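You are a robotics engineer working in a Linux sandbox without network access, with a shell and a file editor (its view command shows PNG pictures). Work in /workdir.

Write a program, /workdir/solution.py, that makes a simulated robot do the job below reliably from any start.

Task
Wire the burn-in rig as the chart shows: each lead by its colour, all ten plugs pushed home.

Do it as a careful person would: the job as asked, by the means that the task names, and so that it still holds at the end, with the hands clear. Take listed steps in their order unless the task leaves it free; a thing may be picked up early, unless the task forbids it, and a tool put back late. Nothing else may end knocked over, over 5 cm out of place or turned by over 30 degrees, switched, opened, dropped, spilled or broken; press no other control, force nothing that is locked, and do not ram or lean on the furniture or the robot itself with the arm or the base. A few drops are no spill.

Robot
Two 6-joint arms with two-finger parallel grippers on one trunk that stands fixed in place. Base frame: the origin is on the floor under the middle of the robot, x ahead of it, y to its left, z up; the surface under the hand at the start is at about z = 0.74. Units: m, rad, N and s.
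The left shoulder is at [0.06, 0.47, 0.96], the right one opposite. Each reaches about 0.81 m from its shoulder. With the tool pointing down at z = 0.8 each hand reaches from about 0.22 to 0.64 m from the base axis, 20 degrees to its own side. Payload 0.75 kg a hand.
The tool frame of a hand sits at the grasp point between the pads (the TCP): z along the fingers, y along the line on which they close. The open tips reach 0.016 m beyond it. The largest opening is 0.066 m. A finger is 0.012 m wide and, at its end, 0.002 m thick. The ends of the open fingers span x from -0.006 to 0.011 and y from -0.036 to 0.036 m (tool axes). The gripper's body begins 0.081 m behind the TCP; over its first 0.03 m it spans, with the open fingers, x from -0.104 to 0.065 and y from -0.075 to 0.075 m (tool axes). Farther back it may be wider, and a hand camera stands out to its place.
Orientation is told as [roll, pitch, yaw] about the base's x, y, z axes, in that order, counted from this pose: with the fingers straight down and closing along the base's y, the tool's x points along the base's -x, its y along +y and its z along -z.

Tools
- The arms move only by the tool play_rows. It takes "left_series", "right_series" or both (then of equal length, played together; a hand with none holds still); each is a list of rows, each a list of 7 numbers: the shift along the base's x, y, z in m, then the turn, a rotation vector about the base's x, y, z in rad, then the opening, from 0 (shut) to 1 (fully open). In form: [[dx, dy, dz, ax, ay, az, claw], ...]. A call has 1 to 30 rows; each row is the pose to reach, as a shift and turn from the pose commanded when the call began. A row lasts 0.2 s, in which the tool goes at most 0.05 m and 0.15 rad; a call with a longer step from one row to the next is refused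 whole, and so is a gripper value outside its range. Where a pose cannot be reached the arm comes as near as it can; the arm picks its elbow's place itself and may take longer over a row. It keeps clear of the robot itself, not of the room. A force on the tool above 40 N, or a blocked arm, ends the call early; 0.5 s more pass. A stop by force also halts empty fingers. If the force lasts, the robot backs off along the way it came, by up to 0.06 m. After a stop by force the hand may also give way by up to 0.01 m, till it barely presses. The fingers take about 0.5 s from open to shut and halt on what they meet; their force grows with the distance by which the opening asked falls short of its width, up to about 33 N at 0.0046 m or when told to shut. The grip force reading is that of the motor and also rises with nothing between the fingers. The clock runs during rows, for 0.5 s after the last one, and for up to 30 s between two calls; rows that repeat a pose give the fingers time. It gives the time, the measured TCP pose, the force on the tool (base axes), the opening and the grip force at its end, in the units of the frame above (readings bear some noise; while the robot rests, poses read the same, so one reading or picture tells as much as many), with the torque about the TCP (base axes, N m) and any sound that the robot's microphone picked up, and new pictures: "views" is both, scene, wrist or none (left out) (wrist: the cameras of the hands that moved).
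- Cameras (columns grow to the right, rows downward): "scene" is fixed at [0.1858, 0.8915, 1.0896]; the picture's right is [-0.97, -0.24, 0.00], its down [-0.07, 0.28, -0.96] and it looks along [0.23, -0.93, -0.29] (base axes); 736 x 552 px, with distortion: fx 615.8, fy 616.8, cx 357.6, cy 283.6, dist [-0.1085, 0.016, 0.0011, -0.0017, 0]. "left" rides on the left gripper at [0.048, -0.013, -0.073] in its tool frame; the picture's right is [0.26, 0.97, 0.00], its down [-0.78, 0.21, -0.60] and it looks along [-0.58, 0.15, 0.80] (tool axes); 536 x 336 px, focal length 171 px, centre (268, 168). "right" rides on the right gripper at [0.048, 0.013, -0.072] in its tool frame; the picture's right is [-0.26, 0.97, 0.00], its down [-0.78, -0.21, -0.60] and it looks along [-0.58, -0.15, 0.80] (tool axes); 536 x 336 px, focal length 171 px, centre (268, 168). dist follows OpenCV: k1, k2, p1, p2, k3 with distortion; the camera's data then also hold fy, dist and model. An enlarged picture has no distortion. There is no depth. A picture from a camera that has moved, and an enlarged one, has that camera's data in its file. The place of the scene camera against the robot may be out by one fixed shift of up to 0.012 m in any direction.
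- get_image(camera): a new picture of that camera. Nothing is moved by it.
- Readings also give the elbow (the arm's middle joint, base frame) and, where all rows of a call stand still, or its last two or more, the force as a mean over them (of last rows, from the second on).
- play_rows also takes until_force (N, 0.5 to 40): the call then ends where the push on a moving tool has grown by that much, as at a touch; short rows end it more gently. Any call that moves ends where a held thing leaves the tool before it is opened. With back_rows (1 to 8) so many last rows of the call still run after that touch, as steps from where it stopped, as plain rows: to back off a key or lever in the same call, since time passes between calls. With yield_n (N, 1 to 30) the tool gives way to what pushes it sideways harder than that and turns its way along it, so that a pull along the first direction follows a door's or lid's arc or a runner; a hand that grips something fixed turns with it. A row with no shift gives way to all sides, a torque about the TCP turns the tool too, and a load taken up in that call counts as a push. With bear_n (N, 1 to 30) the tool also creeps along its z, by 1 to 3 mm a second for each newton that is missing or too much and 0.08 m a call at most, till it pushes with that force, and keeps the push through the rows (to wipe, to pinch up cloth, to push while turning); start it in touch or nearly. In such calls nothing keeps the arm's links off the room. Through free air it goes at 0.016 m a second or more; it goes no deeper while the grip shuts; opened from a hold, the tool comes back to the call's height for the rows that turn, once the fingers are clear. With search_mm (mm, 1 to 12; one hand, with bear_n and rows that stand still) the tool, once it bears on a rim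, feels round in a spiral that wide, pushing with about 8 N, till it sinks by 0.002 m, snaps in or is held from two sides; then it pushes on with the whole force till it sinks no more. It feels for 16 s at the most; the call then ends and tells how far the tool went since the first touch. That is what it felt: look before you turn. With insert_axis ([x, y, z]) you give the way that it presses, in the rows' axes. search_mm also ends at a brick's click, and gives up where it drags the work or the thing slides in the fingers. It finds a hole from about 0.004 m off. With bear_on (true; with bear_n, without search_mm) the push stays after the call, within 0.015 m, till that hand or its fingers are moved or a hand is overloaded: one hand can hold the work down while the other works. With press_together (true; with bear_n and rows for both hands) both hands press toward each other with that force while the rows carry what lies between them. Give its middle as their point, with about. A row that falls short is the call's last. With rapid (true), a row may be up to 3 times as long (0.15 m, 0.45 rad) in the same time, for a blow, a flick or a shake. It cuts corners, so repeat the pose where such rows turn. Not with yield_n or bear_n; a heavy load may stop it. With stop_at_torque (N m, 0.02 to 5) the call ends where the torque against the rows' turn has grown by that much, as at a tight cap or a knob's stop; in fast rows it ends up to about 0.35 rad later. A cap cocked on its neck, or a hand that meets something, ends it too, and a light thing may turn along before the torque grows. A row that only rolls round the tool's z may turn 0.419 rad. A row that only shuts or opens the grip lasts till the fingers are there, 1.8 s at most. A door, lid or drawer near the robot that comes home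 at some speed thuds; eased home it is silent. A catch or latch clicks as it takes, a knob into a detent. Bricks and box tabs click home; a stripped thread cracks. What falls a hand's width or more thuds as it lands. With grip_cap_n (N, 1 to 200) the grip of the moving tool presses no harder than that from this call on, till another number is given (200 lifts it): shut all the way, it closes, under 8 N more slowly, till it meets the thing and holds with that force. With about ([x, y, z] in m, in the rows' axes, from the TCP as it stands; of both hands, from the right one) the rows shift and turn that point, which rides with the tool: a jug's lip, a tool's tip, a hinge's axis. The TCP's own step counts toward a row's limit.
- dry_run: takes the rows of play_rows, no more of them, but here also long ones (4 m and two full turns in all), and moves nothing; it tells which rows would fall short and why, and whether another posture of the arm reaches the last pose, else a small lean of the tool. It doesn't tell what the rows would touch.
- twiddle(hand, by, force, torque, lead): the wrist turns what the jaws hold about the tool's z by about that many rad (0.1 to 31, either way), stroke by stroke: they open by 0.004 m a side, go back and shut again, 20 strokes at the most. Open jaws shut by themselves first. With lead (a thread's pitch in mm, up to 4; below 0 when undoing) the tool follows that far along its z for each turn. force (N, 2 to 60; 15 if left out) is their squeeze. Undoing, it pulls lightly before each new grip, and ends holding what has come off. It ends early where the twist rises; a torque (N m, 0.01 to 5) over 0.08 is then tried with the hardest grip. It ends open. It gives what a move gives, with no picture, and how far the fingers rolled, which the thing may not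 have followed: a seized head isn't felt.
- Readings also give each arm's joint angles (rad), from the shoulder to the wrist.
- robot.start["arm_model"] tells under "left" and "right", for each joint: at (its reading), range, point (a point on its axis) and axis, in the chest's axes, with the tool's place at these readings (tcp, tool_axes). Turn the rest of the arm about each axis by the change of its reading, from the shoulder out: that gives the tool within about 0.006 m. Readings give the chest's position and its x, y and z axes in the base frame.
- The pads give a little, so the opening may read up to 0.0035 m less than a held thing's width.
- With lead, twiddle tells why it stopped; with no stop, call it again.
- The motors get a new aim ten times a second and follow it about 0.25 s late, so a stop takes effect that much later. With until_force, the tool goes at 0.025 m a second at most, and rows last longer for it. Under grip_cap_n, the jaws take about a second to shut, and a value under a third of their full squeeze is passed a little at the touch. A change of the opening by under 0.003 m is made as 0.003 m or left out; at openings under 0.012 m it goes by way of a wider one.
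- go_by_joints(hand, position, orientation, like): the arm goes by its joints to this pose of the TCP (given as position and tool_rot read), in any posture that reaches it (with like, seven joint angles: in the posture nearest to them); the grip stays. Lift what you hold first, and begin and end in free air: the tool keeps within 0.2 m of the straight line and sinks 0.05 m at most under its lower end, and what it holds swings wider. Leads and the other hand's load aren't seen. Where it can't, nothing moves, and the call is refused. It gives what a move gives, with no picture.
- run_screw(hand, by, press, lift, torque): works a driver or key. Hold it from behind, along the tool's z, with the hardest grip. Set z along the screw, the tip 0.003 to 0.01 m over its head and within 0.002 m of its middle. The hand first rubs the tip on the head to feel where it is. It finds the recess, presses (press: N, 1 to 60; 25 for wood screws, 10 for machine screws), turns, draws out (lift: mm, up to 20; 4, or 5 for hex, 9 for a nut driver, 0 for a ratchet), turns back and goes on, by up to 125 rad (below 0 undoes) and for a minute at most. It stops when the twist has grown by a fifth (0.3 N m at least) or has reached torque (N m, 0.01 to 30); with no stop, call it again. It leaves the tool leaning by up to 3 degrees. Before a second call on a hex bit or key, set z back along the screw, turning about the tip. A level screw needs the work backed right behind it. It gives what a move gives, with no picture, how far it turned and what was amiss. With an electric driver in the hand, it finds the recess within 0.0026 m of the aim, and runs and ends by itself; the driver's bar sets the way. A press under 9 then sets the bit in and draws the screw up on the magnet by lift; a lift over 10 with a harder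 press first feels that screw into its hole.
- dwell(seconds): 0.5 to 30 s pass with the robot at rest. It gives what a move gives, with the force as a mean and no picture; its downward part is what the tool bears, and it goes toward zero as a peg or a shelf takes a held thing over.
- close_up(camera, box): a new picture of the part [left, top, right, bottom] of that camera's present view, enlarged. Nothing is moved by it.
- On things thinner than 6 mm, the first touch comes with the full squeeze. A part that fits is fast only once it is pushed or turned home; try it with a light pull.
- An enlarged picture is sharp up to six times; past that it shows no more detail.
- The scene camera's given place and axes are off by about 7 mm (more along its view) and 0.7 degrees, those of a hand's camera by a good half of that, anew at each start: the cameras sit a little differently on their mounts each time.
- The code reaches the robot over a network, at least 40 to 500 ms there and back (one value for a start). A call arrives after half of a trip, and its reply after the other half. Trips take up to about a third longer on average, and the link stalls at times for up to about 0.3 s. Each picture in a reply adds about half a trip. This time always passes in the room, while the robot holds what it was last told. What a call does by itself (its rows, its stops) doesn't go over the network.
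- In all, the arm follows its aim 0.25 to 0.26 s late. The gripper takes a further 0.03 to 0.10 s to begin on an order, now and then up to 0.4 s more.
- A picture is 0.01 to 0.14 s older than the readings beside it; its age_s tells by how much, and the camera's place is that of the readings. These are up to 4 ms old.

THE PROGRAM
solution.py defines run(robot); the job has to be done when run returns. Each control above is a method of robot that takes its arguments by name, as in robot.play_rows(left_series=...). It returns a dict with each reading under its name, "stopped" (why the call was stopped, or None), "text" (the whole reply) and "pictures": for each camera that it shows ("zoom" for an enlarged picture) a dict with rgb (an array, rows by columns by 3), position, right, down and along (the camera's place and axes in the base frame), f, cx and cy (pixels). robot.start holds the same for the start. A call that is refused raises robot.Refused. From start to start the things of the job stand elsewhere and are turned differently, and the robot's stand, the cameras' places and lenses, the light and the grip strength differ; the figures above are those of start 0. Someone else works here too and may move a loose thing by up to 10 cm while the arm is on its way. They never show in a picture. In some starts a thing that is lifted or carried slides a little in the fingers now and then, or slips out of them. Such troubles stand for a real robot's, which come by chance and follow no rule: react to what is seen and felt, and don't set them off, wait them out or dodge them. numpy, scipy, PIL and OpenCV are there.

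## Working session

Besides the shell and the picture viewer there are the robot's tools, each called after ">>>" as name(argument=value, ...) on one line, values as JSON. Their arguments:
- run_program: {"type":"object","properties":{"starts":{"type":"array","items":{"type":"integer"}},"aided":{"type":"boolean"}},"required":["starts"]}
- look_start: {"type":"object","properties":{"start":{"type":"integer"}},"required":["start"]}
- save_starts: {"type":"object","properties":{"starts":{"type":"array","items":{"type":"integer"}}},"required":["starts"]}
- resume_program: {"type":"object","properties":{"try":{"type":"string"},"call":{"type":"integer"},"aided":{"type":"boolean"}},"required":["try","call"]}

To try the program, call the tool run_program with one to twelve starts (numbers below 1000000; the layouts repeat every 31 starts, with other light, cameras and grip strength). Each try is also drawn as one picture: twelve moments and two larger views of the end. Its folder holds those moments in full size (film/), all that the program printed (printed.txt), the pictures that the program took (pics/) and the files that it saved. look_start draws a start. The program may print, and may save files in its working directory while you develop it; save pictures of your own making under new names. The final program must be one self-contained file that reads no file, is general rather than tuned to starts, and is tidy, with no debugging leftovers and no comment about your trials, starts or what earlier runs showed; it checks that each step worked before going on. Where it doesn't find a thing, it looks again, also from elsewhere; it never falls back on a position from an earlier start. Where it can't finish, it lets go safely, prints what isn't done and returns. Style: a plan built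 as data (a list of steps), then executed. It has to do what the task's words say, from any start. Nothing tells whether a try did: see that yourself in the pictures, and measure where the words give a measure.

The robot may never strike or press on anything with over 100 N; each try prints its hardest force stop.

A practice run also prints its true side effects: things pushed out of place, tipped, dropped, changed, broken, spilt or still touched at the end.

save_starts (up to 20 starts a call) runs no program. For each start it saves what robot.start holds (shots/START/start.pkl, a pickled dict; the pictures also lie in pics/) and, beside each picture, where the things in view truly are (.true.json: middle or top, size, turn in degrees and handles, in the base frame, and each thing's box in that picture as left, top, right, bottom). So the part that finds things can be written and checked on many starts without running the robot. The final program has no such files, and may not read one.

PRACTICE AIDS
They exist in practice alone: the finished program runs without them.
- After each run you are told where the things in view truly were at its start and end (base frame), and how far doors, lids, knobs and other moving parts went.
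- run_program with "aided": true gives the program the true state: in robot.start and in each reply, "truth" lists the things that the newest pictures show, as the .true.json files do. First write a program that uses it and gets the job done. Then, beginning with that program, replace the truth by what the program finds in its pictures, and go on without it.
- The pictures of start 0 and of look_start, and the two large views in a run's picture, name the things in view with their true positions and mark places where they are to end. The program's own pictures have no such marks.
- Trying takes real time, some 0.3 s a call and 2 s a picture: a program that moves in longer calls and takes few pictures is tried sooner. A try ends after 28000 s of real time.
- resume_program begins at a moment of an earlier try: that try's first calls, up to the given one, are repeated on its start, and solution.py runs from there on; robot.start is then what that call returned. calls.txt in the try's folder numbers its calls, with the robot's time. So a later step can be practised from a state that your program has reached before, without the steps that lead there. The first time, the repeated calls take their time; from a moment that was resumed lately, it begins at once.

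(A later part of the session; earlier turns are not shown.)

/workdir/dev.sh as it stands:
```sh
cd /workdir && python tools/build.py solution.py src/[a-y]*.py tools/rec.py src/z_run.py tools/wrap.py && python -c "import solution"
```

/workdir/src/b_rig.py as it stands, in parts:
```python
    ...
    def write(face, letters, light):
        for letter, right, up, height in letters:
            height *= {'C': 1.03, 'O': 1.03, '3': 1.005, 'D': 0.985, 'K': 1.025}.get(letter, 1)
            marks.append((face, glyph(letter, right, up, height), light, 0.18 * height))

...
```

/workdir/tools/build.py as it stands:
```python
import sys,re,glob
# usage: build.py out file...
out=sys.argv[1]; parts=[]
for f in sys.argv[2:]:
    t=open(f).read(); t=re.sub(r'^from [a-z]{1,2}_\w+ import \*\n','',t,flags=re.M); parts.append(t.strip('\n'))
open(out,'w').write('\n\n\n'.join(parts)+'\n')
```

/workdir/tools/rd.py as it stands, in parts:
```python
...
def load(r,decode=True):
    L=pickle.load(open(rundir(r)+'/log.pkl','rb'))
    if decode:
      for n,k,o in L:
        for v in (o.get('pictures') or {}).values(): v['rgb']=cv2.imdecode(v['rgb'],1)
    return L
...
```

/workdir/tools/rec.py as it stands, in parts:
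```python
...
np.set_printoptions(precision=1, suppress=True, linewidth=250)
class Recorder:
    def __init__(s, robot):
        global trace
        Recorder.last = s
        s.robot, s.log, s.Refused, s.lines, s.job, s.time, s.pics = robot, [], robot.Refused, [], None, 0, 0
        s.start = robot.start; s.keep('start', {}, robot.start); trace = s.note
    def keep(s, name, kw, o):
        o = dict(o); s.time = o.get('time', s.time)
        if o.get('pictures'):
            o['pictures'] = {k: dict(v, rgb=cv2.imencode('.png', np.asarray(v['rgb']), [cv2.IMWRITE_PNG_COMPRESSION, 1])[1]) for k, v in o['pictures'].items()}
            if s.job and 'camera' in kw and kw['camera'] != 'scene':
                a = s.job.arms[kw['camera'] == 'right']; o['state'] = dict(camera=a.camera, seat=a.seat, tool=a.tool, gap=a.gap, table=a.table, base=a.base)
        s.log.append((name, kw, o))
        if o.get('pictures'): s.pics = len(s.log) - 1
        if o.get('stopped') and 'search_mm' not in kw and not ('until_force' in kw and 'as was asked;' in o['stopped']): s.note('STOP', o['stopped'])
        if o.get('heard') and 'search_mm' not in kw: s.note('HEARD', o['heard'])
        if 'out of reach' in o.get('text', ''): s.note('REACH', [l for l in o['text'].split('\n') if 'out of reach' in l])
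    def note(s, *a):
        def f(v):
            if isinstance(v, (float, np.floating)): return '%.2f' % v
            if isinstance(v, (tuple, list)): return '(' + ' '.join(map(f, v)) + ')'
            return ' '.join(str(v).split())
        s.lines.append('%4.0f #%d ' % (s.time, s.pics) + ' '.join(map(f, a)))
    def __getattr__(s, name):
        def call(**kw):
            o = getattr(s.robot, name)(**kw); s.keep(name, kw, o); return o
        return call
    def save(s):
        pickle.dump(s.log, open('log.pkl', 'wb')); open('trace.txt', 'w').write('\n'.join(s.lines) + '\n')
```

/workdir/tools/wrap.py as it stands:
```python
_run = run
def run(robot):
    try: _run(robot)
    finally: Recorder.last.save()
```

```bash
cd /workdir && cat src/h_job.py
```

```text
from g_plan import *
# ---------------------------------------------------------------- the job

CLEAR_HEIGHT = 0.14
CARRY_HEIGHT = 0.085
PUSH_FORCES = (4, 8, 12, 16, 19, 22, 24, 26, 28, 30, 32, 34, 36)
PLUG_BOX = corners([-0.05, -0.022, -0.012], [0.02, 0.022, 0.012])


def viewpoint(arm, target, distance, heading, lean):
    """The tool's pose for which the target lies amid the part of the picture that the fingers leave clear."""
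    axes = tool_axes(heading, lean)
    return pose(target - axes @ (arm.seat[:3, 3] + distance * unit(np.array([-0.16, 0, 1]))), axes)


def raised(frame, height):
    return shifted(frame, max(0, height - frame[2, 3]) * Z)


class Job:
    def __init__(self, robot):
        self.arms = [Arm(robot, side) for side in ('left', 'right')]
        self.calibration = Calibration(self.arms)
        self.busy = None
        self.chart, self.seated, self.plugs = {}, {}, []
        self.cords = {colour: np.zeros(MAP_SIZE, np.float32) for colour in TINTS}
        self.fresh = np.zeros(MAP_SIZE, bool)

    # ------------------------------------------------------------ moving about

    def park(self, arm):
        arm.travel(arm.base @ pose([0.3, 0.45 * arm.sign, 1.0], tool_axes(0)),
                   rise=CLEAR_HEIGHT - arm.tool[2, 3] if arm is self.busy else 0)
        self.busy = None if arm is self.busy else self.busy
        return True

    def withdraw(self, arm):
        """Let go of anything that is still held, close to the table, and park."""
        if arm.opening == 0:
            if arm.gap > 1 * MM and arm.tool[0, 3] < -0.03:
                arm.shift(slide(-arm.tool[2, 3] * Z), 0.01, until_force=4)
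            self.let_go(arm, min(FULL_GAP, arm.gap + 8 * MM))
        return self.park(arm)

    def go(self, arm, target, height=CLEAR_HEIGHT, pace=0.04):
        """Rise, go across and come down to the target, once the other arm is out of the way."""
        if self.busy not in (None, arm):
            self.park(self.busy)
        self.busy, start = arm, arm.tool
        while height < 0.2:
            step = step_between(raised(start, height), raised(target, height))
            if all(clearance(arm, nudged(raised(start, height), part * step), arm.gap, ()) > 5 * MM
                   for part in np.linspace(0, 1, 12)):
                break
            height += 0.015
        return arm.travel(raised(target, height), target, rise=height - start[2, 3], pace=pace)

    def lower(self, arm, target):
        """Come down to the target or to a touch; how far above the target the tool then is."""
        arm.settle(shifted(target, 17 * MM * Z), 0.8 * MM, 6)
        for _ in range(5):
            miss = step_between(arm.tool, target)
            if miss[2] > -1 * MM:
                break
            if not arm.shift(miss * [0.6, 0.6, 1, 0.6, 0.6, 0.6] - slide(1.5 * MM * Z), 5 * MM, rest=0, until_force=4):
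                break
        return arm.tool[2, 3] - target[2, 3]

    # ------------------------------------------------------------ knowing where the hands are

    def sight(self, arm, pictures):
        """Correct the calibration by the rig's print in these pictures."""
        pivot = arm.tool[:3, 3]
        unhidden = past_fingers(arm.seat, arm.gap, carry(inverse(arm.camera), RIG_EDGES[0]))
        camera, information, share = sight_rig(pictures, arm.camera, pivot, self.calibration.doubt(arm, pivot), unhidden)
        trace('sight', share, step_between(arm.camera, camera, pivot) / MM)  # DEV
        if share > 0.55:
            self.calibration.add_sighting(arm, camera, information, pivot)
        return share > 0.55

    def find_camera(self, arm):
        """Measure how the camera sits on the hand, from the fingers in its picture."""
        for y in (0.25, 0.35, 0.15):
            self.go(arm, arm.base @ pose([0.33, y * arm.sign, 0.86], tool_axes(1.3 * arm.sign, -0.1)), 0)
            views = []
            for gap in (20 * MM, FULL_GAP):
                arm.grip(gap)
                views.append((arm.look(), arm.gap))
            seat, information, agreeing = find_seat(views, arm.stated_seat)
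            trace('seat', agreeing, step_between(arm.stated_seat, seat) / MM)  # DEV
            if agreeing > 100:
                self.calibration.add_seat(arm, seat, loosened(information, 2))
                return True
        return False

    def find_rig(self, arm):
        """Find the rig by the source's label, then sight its print from several sides."""
        pivot, doubt = np.array([0.03, 0, RIG_TOP]), np.diag(np.array([0.004, 0.004, 0.008, 0.035, 0.035, 0.025]) ** 2)
        for y, distance, lean in ((0.02, 0.3, 0.5), (0.1, 0.34, 0.4), (-0.06, 0.36, 0.55)):
            self.go(arm, arm.base @ viewpoint(arm, np.array([0.52, y * arm.sign, 0.8]), distance, 0, lean), 0)
            wide, in_base = arm.look(), inverse(arm.base) @ arm.camera
            rig, _ = search_rig(wide, in_base)
            pictures = [wide, arm.zoom(carry(arm.base @ rig, corners([0, -0.11, 0.03], [0.11, 0.11, RIG_TOP])))]
            camera, share = inverse(rig) @ in_base, 0.0
            for _ in range(3):
                unhidden = past_fingers(arm.seat, arm.gap, carry(inverse(camera), RIG_EDGES[0]))
                camera, information, share = sight_rig(pictures, camera, pivot, doubt, unhidden)
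            trace('lock', share)  # DEV
            if share > 0.75:
                break
        else:
            return False
        if not self.calibration.sightings:
            self.calibration.place_rig(rig)
        self.calibration.add_sighting(arm, camera, loosened(information, 25), pivot)
        sighted = 0
        for y, distance, heading, lean in ((0.03, 0.17, -0.3, 0.6), (0.25, 0.16, 0.1, 0.5), (0.2, 0.2, 0.9, 0.3)):
            self.go(arm, viewpoint(arm, np.array([0, y * arm.sign, 0.045]), distance, heading * arm.sign, lean), 0)
            sighted += self.sight(arm, [arm.look()])
        return sighted >= 2

    # ------------------------------------------------------------ looking for plugs

    def hidden(self, arm, picture):
        return lambda local: behind_fingers(picture, arm.seat, arm.gap, local)

    def lying_plugs(self, arm, picture, colours, level=0.0, slack=0.5):
        table, camera = table_colour(picture, arm.camera), arm.camera
        arm.table = arm.table if table is None else table
        plugs, maps, seen = find_plugs(picture, camera, arm.table, self.hidden(arm, picture), colours, level, slack)

        def is_seated(plug):
            ray = unit(plug.middle - camera[:3, 3])
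            return any(np.linalg.norm(np.cross(socket_place(socket) - BODY_LENGTH / 2 * X - camera[:3, 3], ray)) < 0.012
                       for socket, colour in self.seated.items() if colour == plug.colour)

        return [plug for plug in plugs if not is_seated(plug)], maps, seen

    def look_down(self, y, x=0.355, on_boxes=False):
        """Look at a strip of the table from above, and note the plugs and cords in it."""
        target = np.array([x, np.clip(carry(inverse(self.arms[0].base), y * Y)[1], -0.55, 0.55), TABLE])
        arm = self.busy if self.busy and abs(target[1]) < 0.06 else self.arms[int(target[1] < 0)]
        arm.opening = FULL_GAP
        self.go(arm, arm.base @ viewpoint(arm, target, 0.42, 1.57 * arm.sign, -0.16))
        picture = arm.zoom(carry(arm.base, target + np.outer([-0.2, 0.2], X) + 0.08 * on_boxes * X))
        self.sight(arm, [picture])
        plugs, maps, seen = self.lying_plugs(arm, picture, list(TINTS))
        for colour, strength in maps.items():
            self.cords[colour][seen] = strength[seen] > 0.6
        self.fresh |= seen
        if on_boxes:
            plugs += self.lying_plugs(arm, picture, list(TINTS), RIG_TOP)[0]
        for plug in plugs:
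            self.plugs = [known for known in self.plugs if known.colour != plug.colour
                          or np.linalg.norm(known.middle - plug.middle) > 0.03] + [plug]
        return plugs

    def sweep(self, ys, enough, **options):
        for y in ys:
            if enough():
                break
            self.look_down(y, **options)

    def survey(self, arm):
        """Look over the arm's half of the table."""
        middle = carry(arm.base, [0.355, 0, TABLE])[1]
        self.sweep(middle + arm.sign * np.array([0.05, 0.18, 0.31, 0.44]), lambda: False)
        return True

    def find(self, colour, count):
        """Search the whole table, and then the boxes' tops, until so many free plugs of the colour are known."""
        def enough():
            return sum(plug.colour == colour for plug in self.plugs) >= count

        side = self.busy.sign if self.busy else 1
        self.sweep(side * np.arange(0.55, -0.56, -0.11), enough, x=0.39, on_boxes=True)
        self.sweep(side * np.arange(-0.5, 0.51, 0.125), enough, x=0.3)
        return enough()

    def complete_survey(self):
        return all([self.find(colour, 2) for colour in self.chart])

    def open_work(self):
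        """The (colour, socket, plug's place) of the plugs that are not yet home, in the order of work."""
        if self.seated:
            for colour, sockets in self.chart.items():
                self.plugs = [plug for plug in self.plugs if plug.colour != colour]
                self.find(colour, sum(socket not in self.seated for socket in sockets))
        return wiring_order({colour: [socket for socket in sockets if socket not in self.seated]
                             for colour, sockets in self.chart.items()}, self.plugs)

    def locate(self, colour, place):
        """The free plug of this colour that lies nearest the place where it was last seen, or None."""
        self.plugs = [plug for plug in self.plugs if plug.colour != colour]
        if place is not None:
            for shift in (0, 0.1, -0.1):
                self.look_down(place[1] + shift, on_boxes=place[2] > 0.04)
                near = [plug for plug in self.plugs if plug.colour == colour and np.linalg.norm(plug.middle - place) < 0.15]
                if near:
                    return min(near, key=lambda plug: np.linalg.norm(plug.middle - place))
        self.find(colour, 2 - list(self.seated.values()).count(colour))
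        return min((plug for plug in self.plugs if plug.colour == colour), default=None,
                   key=lambda plug: 0 if place is None else np.linalg.norm(plug.middle - place))

    def clutter(self, colour):
        return np.max([cord for other, cord in self.cords.items() if other != colour], 0)

    def measure_plug(self, arm, picture, colour, guess, doubt):
        """The plug's frame near the guessed one, and the share of its outline that agrees."""
        camera, _, share = fit_plug(picture, np.array(TINTS[colour]) * 150 / arm.table, shape_of(colour),
                                    inverse(guess) @ arm.camera, np.diag(np.square(doubt)), self.hidden(arm, picture))
        return arm.camera @ inverse(camera), share

    def measure_held(self, arm, colour, held):
        """How the plug sits in the fingers, as its frame in the tool's, or None if it isn't made out."""
        guess = arm.tool @ held
        picture = arm.zoom(carry(guess, PLUG_BOX))
        doubt = [2 * MM, 0.7 * MM, 2 * MM, 0.05 if shape_of(colour) is FLAT else 0.001, 0.1, 0.05]
        best = None, 0.0
        for pitch, along, up in sorted(itertools.product((0, 0.25, -0.25, 0.5, -0.5), (0, 6, -6), (0, 5, -5)),
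                                       key=lambda slip: np.abs(slip) @ [24, 1, 1.2]):
            slipped = guess @ nudged(np.eye(4), np.r_[along * MM, 0, up * MM, 0, pitch, 0], -BODY_LENGTH / 2 * X)
            best = max(best, self.measure_plug(arm, picture, colour, slipped, doubt), key=lambda fit: fit[1])
            if best[1] > 0.8:
                break
        trace('held', best[1], best[0] is not None and step_between(np.eye(4), inverse(guess) @ best[0]) / MM)  # DEV
        return inverse(arm.tool) @ best[0] if best[1] > 0.55 else None

    def at_socket(self, colour, socket):
        """Look at a socket from above; the plug that sticks in it, or None."""
        home, across = seated_frame(socket), carry(inverse(self.arms[0].base), socket_place(socket))[1]
        arm = self.busy if self.busy and abs(across) < 0.05 else self.arms[int(across < 0)]
        arm.opening = FULL_GAP
        for lean in (0.1, 0.4):
            self.go(arm, viewpoint(arm, carry(home, -BODY_LENGTH / 2 * X), 0.2, 0, lean), 0.12)
            picture = arm.zoom(carry(home, PLUG_BOX))
            fits = [self.measure_plug(arm, picture, colour, shifted(home, -out * X), [2 * MM, MM, MM, 0.03, 0.06, 0.06])
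                    for out in (0, 5 * MM)]
            frame, share = max(fits, key=lambda fit: fit[1])
            trace('at socket', socket, share, step_between(home, frame) / MM)  # DEV
            if share > 0.65 and (abs(frame[:3, 3] - home[:3, 3]) < [10 * MM, 3 * MM, 5 * MM]).all():
                return Plug(colour, frame, share)
        return None

    def check(self, colour, socket):
        """Whether the plug that snapped into this socket is still home."""
        plug = self.at_socket(colour, socket) if socket in self.seated else None
        if plug is None or plug.frame[0, 3] < SEATED[0] - 2.5 * MM:
            self.seated.pop(socket, None)
        return socket in self.seated

    # ------------------------------------------------------------ the chart

    def read_chart(self, arm):
        """Read the chart from one place after another until it has named every socket once, the last by exclusion."""
        votes = {place: collections.Counter() for place in itertools.product(TINTS, (0, 1))}
        arm.opening = FULL_GAP
        for (distance, lean), y in itertools.product(((0.5, 0.85), (0.44, 0.72), (0.5, 1.0)), (-0.03, -0.13, 0.07, -0.23, 0.17)):
            middle = np.array([0.32, y, 0.115])
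            self.go(arm, viewpoint(arm, middle, distance, -0.3 * arm.sign, lean), 0)
            for place, socket in chart_labels(arm.zoom(middle + corners([-0.14, -0.3, -0.15], [0.1, 0.3, 0.12]))).items():
                votes[place][socket] += 1
            named = {place: count.most_common(1)[0][0] for place, count in votes.items() if count}
            unnamed = [socket for socket in SOCKETS if socket not in named.values()]
            trace('chart', len(named))  # DEV
            if len(unnamed) == len(votes) - len(named) <= 1:
                self.chart = {colour: [named.get((colour, end)) or unnamed[0] for end in (0, 1)] for colour in TINTS}
                return True
        return False

    # ------------------------------------------------------------ handling plugs

    def holds(self, arm, width):
        return 0.55 * width - 1 * MM < arm.gap < width + 1 * MM

    def let_go(self, arm, opening):
        arm.grip(opening)
        arm.shift(slide(0.03 * unit(Z - arm.tool[:3, 2] * [0.5, 0.5, 0])))
        self.fresh[:] = False

    def look_closely(self, plug, grip):
        """Hover over the lying plug, turned for the grip, and see it anew; None if it is no longer there."""
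        arm, axes = grip.arm, (plug.level @ grip.frame)[:3, :3]
        hover = pose(plug.middle + 0.085 * Z - 0.04 * axes[:, 2] * [1, 1, 0], axes)
        while clearance(arm, hover, FULL_GAP, self.seated) < 8 * MM and hover[2, 3] < 0.2:
            hover = shifted(hover, 0.01 * Z)
        arm.opening = FULL_GAP
        if not self.go(arm, hover):
            return None
        picture = arm.zoom(carry(plug.level, PLUG_BOX * [1.5, 2, 1]))
        found = self.lying_plugs(arm, picture, [plug.colour], RIG_TOP * plug.on_box, 2.0)[0]
        return next((seen for seen in found if np.linalg.norm(seen.middle - plug.middle) < 12 * MM
                     and seen.frame[:3, 0] @ plug.frame[:3, 0] > 0.95), None)

    def pick(self, plug, grip, floor):
        """Take the plug with the finger tips at this height; its frame in the tool's, or None."""
        arm, target = grip.arm, shifted(plug.level, (floor + PLUG_HEIGHT - plug.level[2, 3]) * Z) @ grip.frame
        arm.opening = grip.opening
        self.go(arm, shifted(target, 0.022 * Z), target[2, 3] + 0.06, 0.02)
        above = self.lower(arm, target)
        trace('lowered', step_between(target, arm.tool) / MM)  # DEV
        if above < 9 * MM:
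            held = inverse(arm.tool) @ plug.frame
            arm.grip(0)
            trace('gripped', arm.gap / MM)  # DEV
            if self.holds(arm, grip.width):
                nose = unit(held[:3, 0] * [1, 0, 1])
                side = Y * np.sign(held[1, 1])
                return pose(held[:3, 3] * [1, 0, 1], np.c_[nose, side, np.cross(nose, side)])
        self.let_go(arm, grip.opening)
        return None

    def lay_down(self, grip, frame):
        """Lay the held plug on the table at this frame; about where it then lies, also if it slips on the way."""
        arm, target = grip.arm, shifted(frame @ grip.frame, 1 * MM * Z)
        if self.holds(arm, grip.width) and self.go(arm, shifted(target, 0.022 * Z), CARRY_HEIGHT, 0.02):
            self.lower(arm, target)
        trace('laid', arm.gap / MM, step_between(target, arm.tool) / MM)  # DEV
        place = carry(arm.tool @ inverse(grip.frame), -BODY_LENGTH / 2 * X) * [1, 1, 0]
        self.let_go(arm, grip.opening)
        return place

    def probe(self, arm, colour, held, home, tag):  # DEV
        pivot, wide = arm.tool[:3, 3], arm.look()  # DEV
        unhidden = past_fingers(arm.seat, arm.gap, carry(inverse(arm.camera), RIG_EDGES[0]))  # DEV
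        camera, _, share = sight_rig([wide], arm.camera, pivot, np.diag(np.square([0.002] * 3 + [0.02] * 3)), unhidden)  # DEV
        now = self.measure_held(arm, colour, held)  # DEV
        if now is not None: trace('PROBE', tag, share, 'flex', step_between(arm.camera, camera, pivot) / MM, 'plug', step_between(home, camera @ inverse(arm.seat) @ now) / MM)  # DEV

    def insert(self, grip, colour, socket, held):
        """Carry the held plug to the socket and push it home; whether it snapped in."""
        arm, home, nose = grip.arm, seated_frame(socket), shape_of(colour).nose_length

        def before(distance, height=0.0):
            return shifted(home @ inverse(held), [-distance, 0, height])

        if not self.go(arm, before(0.045, 0.012), CARRY_HEIGHT, 0.025):
            return False
        for _ in range(4):
            for distance in (0.03, 0.018):
                self.sight(arm, [arm.look()])
                held = self.measure_held(arm, colour, held) if self.holds(arm, grip.width) else None
                if held is None or not can_insert(arm, inverse(held), grip.width + 6 * MM, socket, self.seated):
                    return False
                arm.settle(before(distance), 1.5 * MM)
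            for distance in nose + np.array([6, 4, 2.5, 1.5, 0.5, -0.5, -1.5, -2.5, -3.5]) * MM:
                arm.shift(0.9 * step_between(arm.tool, before(distance)))
                trace('near', distance / MM, step_between(home, arm.tool @ held) / MM, arm.force)  # DEV
            entered = arm.tool[:3, 3]
            if arm.push(PUSH_FORCES, lambda: self.holds(arm, grip.width)
                        and (abs(arm.tool[:3, 3] - entered) < [14 * MM, 3 * MM, 3 * MM]).all()):
                trace('snap', step_between(home, arm.tool @ held) / MM)  # DEV
                return True
            trace('no snap', step_between(home, arm.tool @ held) / MM)  # DEV
            self.probe(arm, colour, held, home, 'out')  # DEV
            arm.shift(slide(-0.03 * X), 0.01)
        return False

    def place_for(self, plug, grip, socket, looks):
        """Where to lay a plug that can't go straight into its socket, with so many fresh looks at the place."""
        ends = [socket_place(name) for name, colour in self.seated.items() if colour == plug.colour]
        ends += [other.middle for other in self.plugs if other.colour == plug.colour and other is not plug]
        anchor = ends[0] if ends else plug.middle
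        tether = max(0.3, np.linalg.norm(plug.middle - anchor), np.linalg.norm(socket_place(socket) - anchor) + 0.06)
        for left in range(looks, -1, -1):
            frame = best_place(self.arms, plug, grip, socket, self.clutter(plug.colour), self.seated, anchor, tether)
            if frame is None or not left or sample(np.uint8(self.fresh), cells(carry(frame, PLUG_BOX))[None]).all():
                return frame
            self.look_down(frame[1, 3])

    def plug_in(self, colour, socket, place):
        """Bring the plug of this colour that was last seen at the place into the socket; whether it is home."""
        failed = []
        for _ in range(10):
            trace('TRY', colour, socket)  # DEV
            near = place is not None and np.linalg.norm(place[:2] - socket_place(socket)[:2] + [0.015, 0]) < 0.02
            sticking = self.at_socket(colour, socket) if near else None
            plug = sticking or self.locate(colour, place)
            if plug is None:
                return False
            place, clutter = plug.middle, self.clutter(colour) * (not sticking)
            grip, cost = best_grip(grips(self.arms, plug.shape, not sticking), plug.level, socket, clutter, self.seated, failed)
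            if grip is None:
                trace('NO GRIP', plug.frame[:3, 3] / MM, math.degrees(heading_of(plug.frame[:3, 0])))  # DEV
                return False
            arm, spot = grip.arm, None if grip.direct else self.place_for(plug, grip, socket, 2)
            trace('GRIP', plug.frame[:3, 3] / MM, math.degrees(heading_of(plug.frame[:3, 0])), grip.info, cost, spot is not None and (spot[:3, 3] / MM, math.degrees(heading_of(spot[:3, 0]))))  # DEV
            seen = sticking or (grip.direct or spot is not None) and self.look_closely(plug, grip)
            floor = plug.middle[2] - 8 * MM if sticking else RIG_TOP + 3 * MM if plug.on_box else -3 * MM
            held = self.pick(seen, grip, floor) if seen else None
            if held is None:
                trace('NOT PICKED', bool(seen))  # DEV
                failed.append(grip.kind)
                continue
            if sticking:
                arm.shift(slide(-0.03 * X), 0.01)
            if grip.direct and self.insert(grip, colour, socket, held):
                self.let_go(arm, grip.width + 8 * MM)
                self.seated[socket] = colour
                trace('SEATED', socket)  # DEV
                return True
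            if grip.direct:
                trace('INSERT FAILED', arm.gap / MM)  # DEV
                spot = self.place_for(plug, grip, socket, 0) if self.holds(arm, grip.width) else None
            place, failed = self.lay_down(grip, plug.level if spot is None else spot), []
        return False
```

```bash
cd /workdir && for d in runs/015_*; do echo $d $(tail -1 $d/trace.txt | cut -c1-60) $(grep -c SEATED $d/trace.txt); done; grep -v -E "spot|sight|label|REACH|held|PROBE" runs/015_start2/trace.txt | cut -c1-170 | head -70; du -sh runs; df -h /workdir | tail -1
```

```text
runs/015_start0 4388 #2193 at socket DOCK D 0.96 [ -0.1 -0.4 0.7 -0.5 -21.9 9
runs/015_start1 6306 #3107 at socket DOCK D 0.95 [ 0.7 0.8 1.3 -16.1 -17.4 - 10
runs/015_start15 148 #77 FAILED read the chart 0
runs/015_start2 3482 #1761 at socket DOCK D 0.97 [ 0.5 -0.4 1.2 -6.6 -7.9 44 10
runs/015_start21 119 #77 FAILED read the chart 0
runs/015_start26 1648 #954 at socket DOCK D 0.98 [ 1.4 0.6 1.3 -8.4 -17.4 -5. 9
runs/015_start27 129 #77 FAILED read the chart 0
runs/015_start30 1617 #1012 at socket DOCK D 0.94 [ 0.9 0.3 1.2 -5.2 -0.9 15. 8
runs/015_start4 4212 #2547 at socket DOCK D 0.94 [ 0.2 0.3 1.2 -5.9 -12.6 -1 7
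runs/015_start7 2174 #1230 at socket DOCK D 0.97 [ 0.7 -0. 0.8 0.3 -23.3 -28 9
runs/015_start8 6287 #3439 at socket DOCK D 0.99 [ 0.4 -0.4 1.6 -18.6 -4.8 - 8
runs/015_start9 2598 #1493 at socket DOCK D 0.99 [ 0.4 0.4 0.9 -5.5 26.1 -67 10
  14 #7 seat 201 [-1.6 -0.1 3.6 -6.8 0.8 -2.9]
  18 #10 lock 0.96
  52 #30 seat 197 [-1. 1.8 5. -2.6 -1.7 0.7]
  56 #33 lock 0.94
  82 #49 chart 4
  84 #51 chart 4
  87 #53 chart 5
  87 #53 TRY blue SOURCE 2
  95 #56 GRIP [ -9.1 127.1 5.1] 88.99 (left relay 38.00 0.00 0 -0.43 7.00) 19.99 ([-62.1 99.9 6. ] 45.00)
 112 #58 lowered [-0. -1.5 1.8 3.3 5. -2.3]
 114 #58 gripped 5.50
 127 #58 laid 5.50 [-0.3 1.8 -2. 6.5 -0.5 -0.5]
 131 #58 TRY blue SOURCE 2
 134 #83 GRIP [-76.2 134.3 5.5] 99.13 (left direct 14.00 0.35 0 0 12.00) 5.01 False
 144 #85 lowered [ 0. 1. 1.1 -1.1 -1.4 1.3]
 146 #85 gripped 18.80
 163 #100 before left [-9.5 0.8 0.2 6.5 -3.7 -3. ]
 181 #100 press 20 3  None [-14.6 8.2 2.1] 18.80 ([0.0042, 0.0007, 0.0013])
 181 #100 no snap [ -3.3 -0.2 0.6 36.5 56.3 -11.4]
 198 #108 press 30 3  None [-15.3 7.9 1.8] 18.90 ([0.0009, -0.0002, -0.0002])
 212 #118 before left [-10.2 -0.4 1.2 1.4 0.2 -3.9]
 230 #118 press 20 3  None [-13.4 5.6 4. ] 18.80 ([0.0051, 0.0014, -0.0003])
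 230 #118 no snap [ -2.9 -0.5 -0.4 22.2 32. -32.3]
 245 #127 press 30 3 : the force on the too snap [-13.9 3.3 3.6] 18.90 ([0.0047, -0.0003, -0.0001])
 249 #130 SEATED SOURCE 2
 249 #130 TRY blue DOCK D
 257 #135 GRIP [ -14.8 -431.9 5.2] -90.76 (right direct 14.00 0.35 0 0 12.00) 2.32 False
 270 #137 lowered [ 0.6 -0.1 0.4 2.3 -3.7 -9.2]
 272 #137 gripped 18.80
 286 #152 before right [-10.9 0.1 -0.3 -1. 1.6 0. ]
 304 #152 press 20 3  None [-12.6 -1. 1.4] 18.80 ([0.001, -0.0002, 0.0005])
 304 #152 no snap [ -7.5 2.5 -2.2 -34.9 43.9 26.6]
 319 #170 before right [-8.1 -0.2 0.5 0.9 -5. 0.4]
 336 #170 press 20 3  None [-13.4 0.3 0.5] 18.80 ([0.0037, -0.0012, 0.0018])
 336 #170 no snap [ -3.6 -0.3 1.1 -15. 59.2 37.7]
 355 #180 press 30 3 ): it sank and bears a snap [-15. 2.8 -0.9] 18.80 ([0.0045, 0.0006, -0.0008])
 359 #183 SEATED DOCK D
 359 #183 TRY yellow SOURCE 1
 363 #187 GRIP [ -45.5 -153.7 6.1] -94.34 (right relay 14.00 0.00 0 0.11 12.00) 21.10 ([-120. -134. 6.] -90.00)
 373 #189 lowered [-0.1 -0.4 0.3 0.7 -1.1 0.4]
 375 #189 gripped 19.10
 387 #189 laid 19.10 [ 1.8 0.3 -0.7 4.9 -4.6 -5.2]
 390 #189 TRY yellow SOURCE 1
 393 #207 GRIP [-121.9 -135.9 6.5] -85.70 (left direct 11.00 0.45 0 0 12.00) 1.78 False
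 410 #210 lowered [ 1.5 -1.3 1.1 -1.1 -0.8 7.2]
 412 #210 gripped 20.40
 431 #225 before left [-9.4 -1.2 0.7 -7.4 2.8 -2. ]
 448 #225 press 20 3  None [-13.4 2.6 -0.7] 18.80 ([0.0031, 0.0041, 0.0033])
 448 #225 no snap [ -5.6 -0. 0.9 33.4 86.8 -53.1]
 464 #245 before left [-9.6 0.5 0.3 3. -4.7 -2.9]
 482 #245 press 20 6  None [-13.6 5.1 3. ] 18.80 ([0.0054, 0.001, 0.0007])
 482 #245 no snap [ -1.7 0.2 0.6 25.5 53.5 -21.8]
 492 #255 press 30 6 : the force on the too snap [-17.5 7.5 1.8] 19.00 ([0.0038, -0.0006, -0.0011])
 496 #258 SEATED SOURCE 1
 496 #258 TRY yellow DOCK B
 500 #262 GRIP [-11.5 387.6 5.9] 43.66 (left direct 19.00 0.62 0 0 12.00) 3.42 False
 515 #264 lowered [-0.2 1.3 1.5 6.2 0.6 -6.1]
 517 #264 gripped 18.90
 531 #281 before left [-9.9 -0.6 0.6 4.7 -4. -7.2]
 538 #281 press 20 3 : it sank and bears ag snap [-12.8 4.8 2.9] 18.80 ([0.0091, 0.0007, 0.0008])
 542 #289 SEATED DOCK B
 542 #289 TRY white SOURCE DC
 550 #294 GRIP [-108.2 -408. 6. ] -80.83 (right direct 14.00 0.45 0 0 12.00) 0.08 False
 559 #296 lowered [ -2.4 -2.2 0.7 -10.5 4.8 -6. ]
 561 #296 gripped 10.40
 575 #308 before right [-12.7 -1.1 0.5 -10.9 4.3 -4.8]
 593 #308 press 20 3  None [-12.9 -4.6 2.9] 10.70 ([0.0042, 0.0005, -0.0006])
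 593 #308 no snap [ -2. 0.6 -0.5 -40. 36.1 3.5]
 610 #316 press 30 3  None [-12.9 -5.2 1.2] 10.60 ([0.0017, -0.0003, 0.0003])
 614 #320 STOP stopped in row 3 (right hand): the force on the tool passed its limit at 40 N (the readings are from after the stop); the commanded pose is now the measure
3.3G	runs
/dev/vda        252G  5.0G   77G   7% /
```

```bash
cd /workdir && ls runs | tail -30; ls shots | head -40; ls runs/015_start2; cat shots/0/pics/*scene*.true.json 2>/dev/null | head -c 1500; ls shots/0 shots/0/pics
```

```text
010_start9
011_start15
012_start15
013_start15
014_start0
014_start13
014_start17
014_start22
014_start26
014_start29
014_start4
014_start9
015_start0
015_start1
015_start15
015_start2
015_start21
015_start26
015_start27
015_start30
015_start4
015_start7
015_start8
015_start9
016_start2
017_start2
018_start2
019_start2
020_start2
021_start2
0
1
10
11
12
13
14
15
16
17
18
19
2
20
21
22
23
24
25
26
27
28
29
3
30
4
5
6
7
8
9
calls.txt
film
film.png
log.pkl
pics
printed.txt
solution.py
trace.txt
{"time_s": 0.0, "things": [{"name": "red lead", "centre": [0.349, 0.078, 0.743], "corners": [[0.343, -0.172, 0.746], [0.343, -0.172, 0.746], [0.356, 0.328, 0.746], [0.356, 0.328, 0.746]], "top_z": 0.746, "box": [332, 293, 418, 431]}, {"name": "red plug", "centre": [0.357, 0.35, 0.746], "size": [0.02, 0.012, 0.047], "yaw": -1.0, "tilt": 90, "foot_top_z": [0.74, 0.752], "box": [311, 429, 338, 457]}, {"name": "red plug", "centre": [0.342, -0.193, 0.746], "size": [0.02, 0.012, 0.047], "yaw": 179.0, "tilt": 90, "foot_top_z": [0.74, 0.752], "box": [413, 285, 426, 296]}, {"name": "yellow lead", "centre": [0.492, 0.168, 0.743], "corners": [[0.496, 0.378, 0.746], [0.488, -0.041, 0.746], [0.488, -0.041, 0.746], [0.496, 0.378, 0.746]], "top_z": 0.746, "box": [190, 311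, 319, 439]}, {"name": "yellow plug", "centre": [0.496, 0.4, 0.746], "size": [0.02, 0.012, 0.047], "yaw": -1.0, "tilt": 90, "foot_top_z": [0.74, 0.752], "box": [160, 436, 195, 465]}, {"name": "yellow plug", "centre": [0.487, -0.063, 0.746], "size": [0.02, 0.012, 0.047], "yaw": 179.0, "tilt": 90, "foot_top_z": [0.74, 0.752], "box": [315, 302, 331, 314]}, {"name": "green lead", "centre": [0.279, -0.013, 0.743], "corners": [[0.263, -0.263, 0.746], [0.263, -0.263, 0.746], [0.294, 0.236, 0.746], [0.294, 0.236, 0.746]], "top_z": 0.746, "box": [405, 283, 467, 398]}, {"name": "green plug", "centre": [0.296, 0.258, 0.746], "size": [0.02, 0.012, 0.047], "yaw": -4.0, "tilt": 90, "foot_top_z": [0.74, 0.752], "box": [388, 396, 410, 419]shots/0:
pics
start.pkl

shots/0/pics:
000_left.json
000_left.png
000_left.true.json
000_right.json
000_right.png
000_right.true.json
000_scene.json
000_scene.png
000_scene.true.json
```

```bash
cd /workdir && python - <<'E'
import re
p='tools/rec.py'; t=open(p).read()
t=t.replace("class Recorder:","CAP = 1300\nclass Cap(Exception): pass\nclass Recorder:")
t=t.replace("            o = getattr(s.robot, name)(**kw);","            if s.time > CAP: raise Cap()\n            o = getattr(s.robot, name)(**kw);")
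open(p,'w').write(t)
p='tools/wrap.py'; t=open(p).read()
t=t.replace("    finally:","    except Cap: print('CAP', len(Recorder.last.job.seated))\n    finally:")
open(p,'w').write(t)
E
grep -n -E "\.solve\(|within_reach|spare=" src/*.py | grep -v linalg; sh dev.sh; git add -A src tools dev.sh >/dev/null; git commit -qm "state" ; python - <<'E'
import sys; sys.path[:0]=['/workdir/tools']
from rd import *
L=load('15:2',False)
import collections
print(collections.Counter((n,str(o.get('heard'))) for n,k,o in L if o.get('heard')))
print([k for k in L[56][2].keys()])
print(L[57][2]['text'])
E
```

```text
Counter({('play_rows', 'snap'): 10})
['stopped', 'text', '2.79 times; it has an f, cx and cy of its own', 'pictures', 'state']
time: 98.4
left_position: [0.4314, 0.1094, 0.8371]
left_tool_rot: [-0.45, -0.005, 1.538]
left_wrist_force: [1.2, -1.0, 2.4]
left_mean force: [1.47, -0.87, 1.73]
left_moment: [0.08, 0.04, 0.0]
left_finger_gap: 0.0656
left_finger_force: 0.0
left_joint angles: [0.901, 0.553, 0.0, 1.607, -0.515, 0.749, 2.777]
left_elbow: [0.1891, 0.307, 1.1841]
right_position: [0.3017, -0.4519, 1.0091]
right_tool_rot: [-0.028, -0.003, -0.04]
right_wrist_force: [2.1, 1.3, 0.7]
right_mean force: [2.19, 0.49, 0.6]
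right_moment: [-0.01, -0.03, -0.02]
right_finger_gap: 0.0653
right_finger_force: 0.0
right_joint angles: [0.099, -0.37, 0.0, 2.115, -0.028, 1.396, 0.143]
right_elbow: [0.008, -0.4749, 1.261]
left joints allow a turn about the tool's z of: [5.76, -0.175]
chest position: [0.0002, -0.0, 0.9601]
chest axes: [[1.0, 0.0, 0.0], [0.0, 1.0, 0.0], [0.0, 0.0, 1.0]]bash: git: command not found
bash: git: command not found
```

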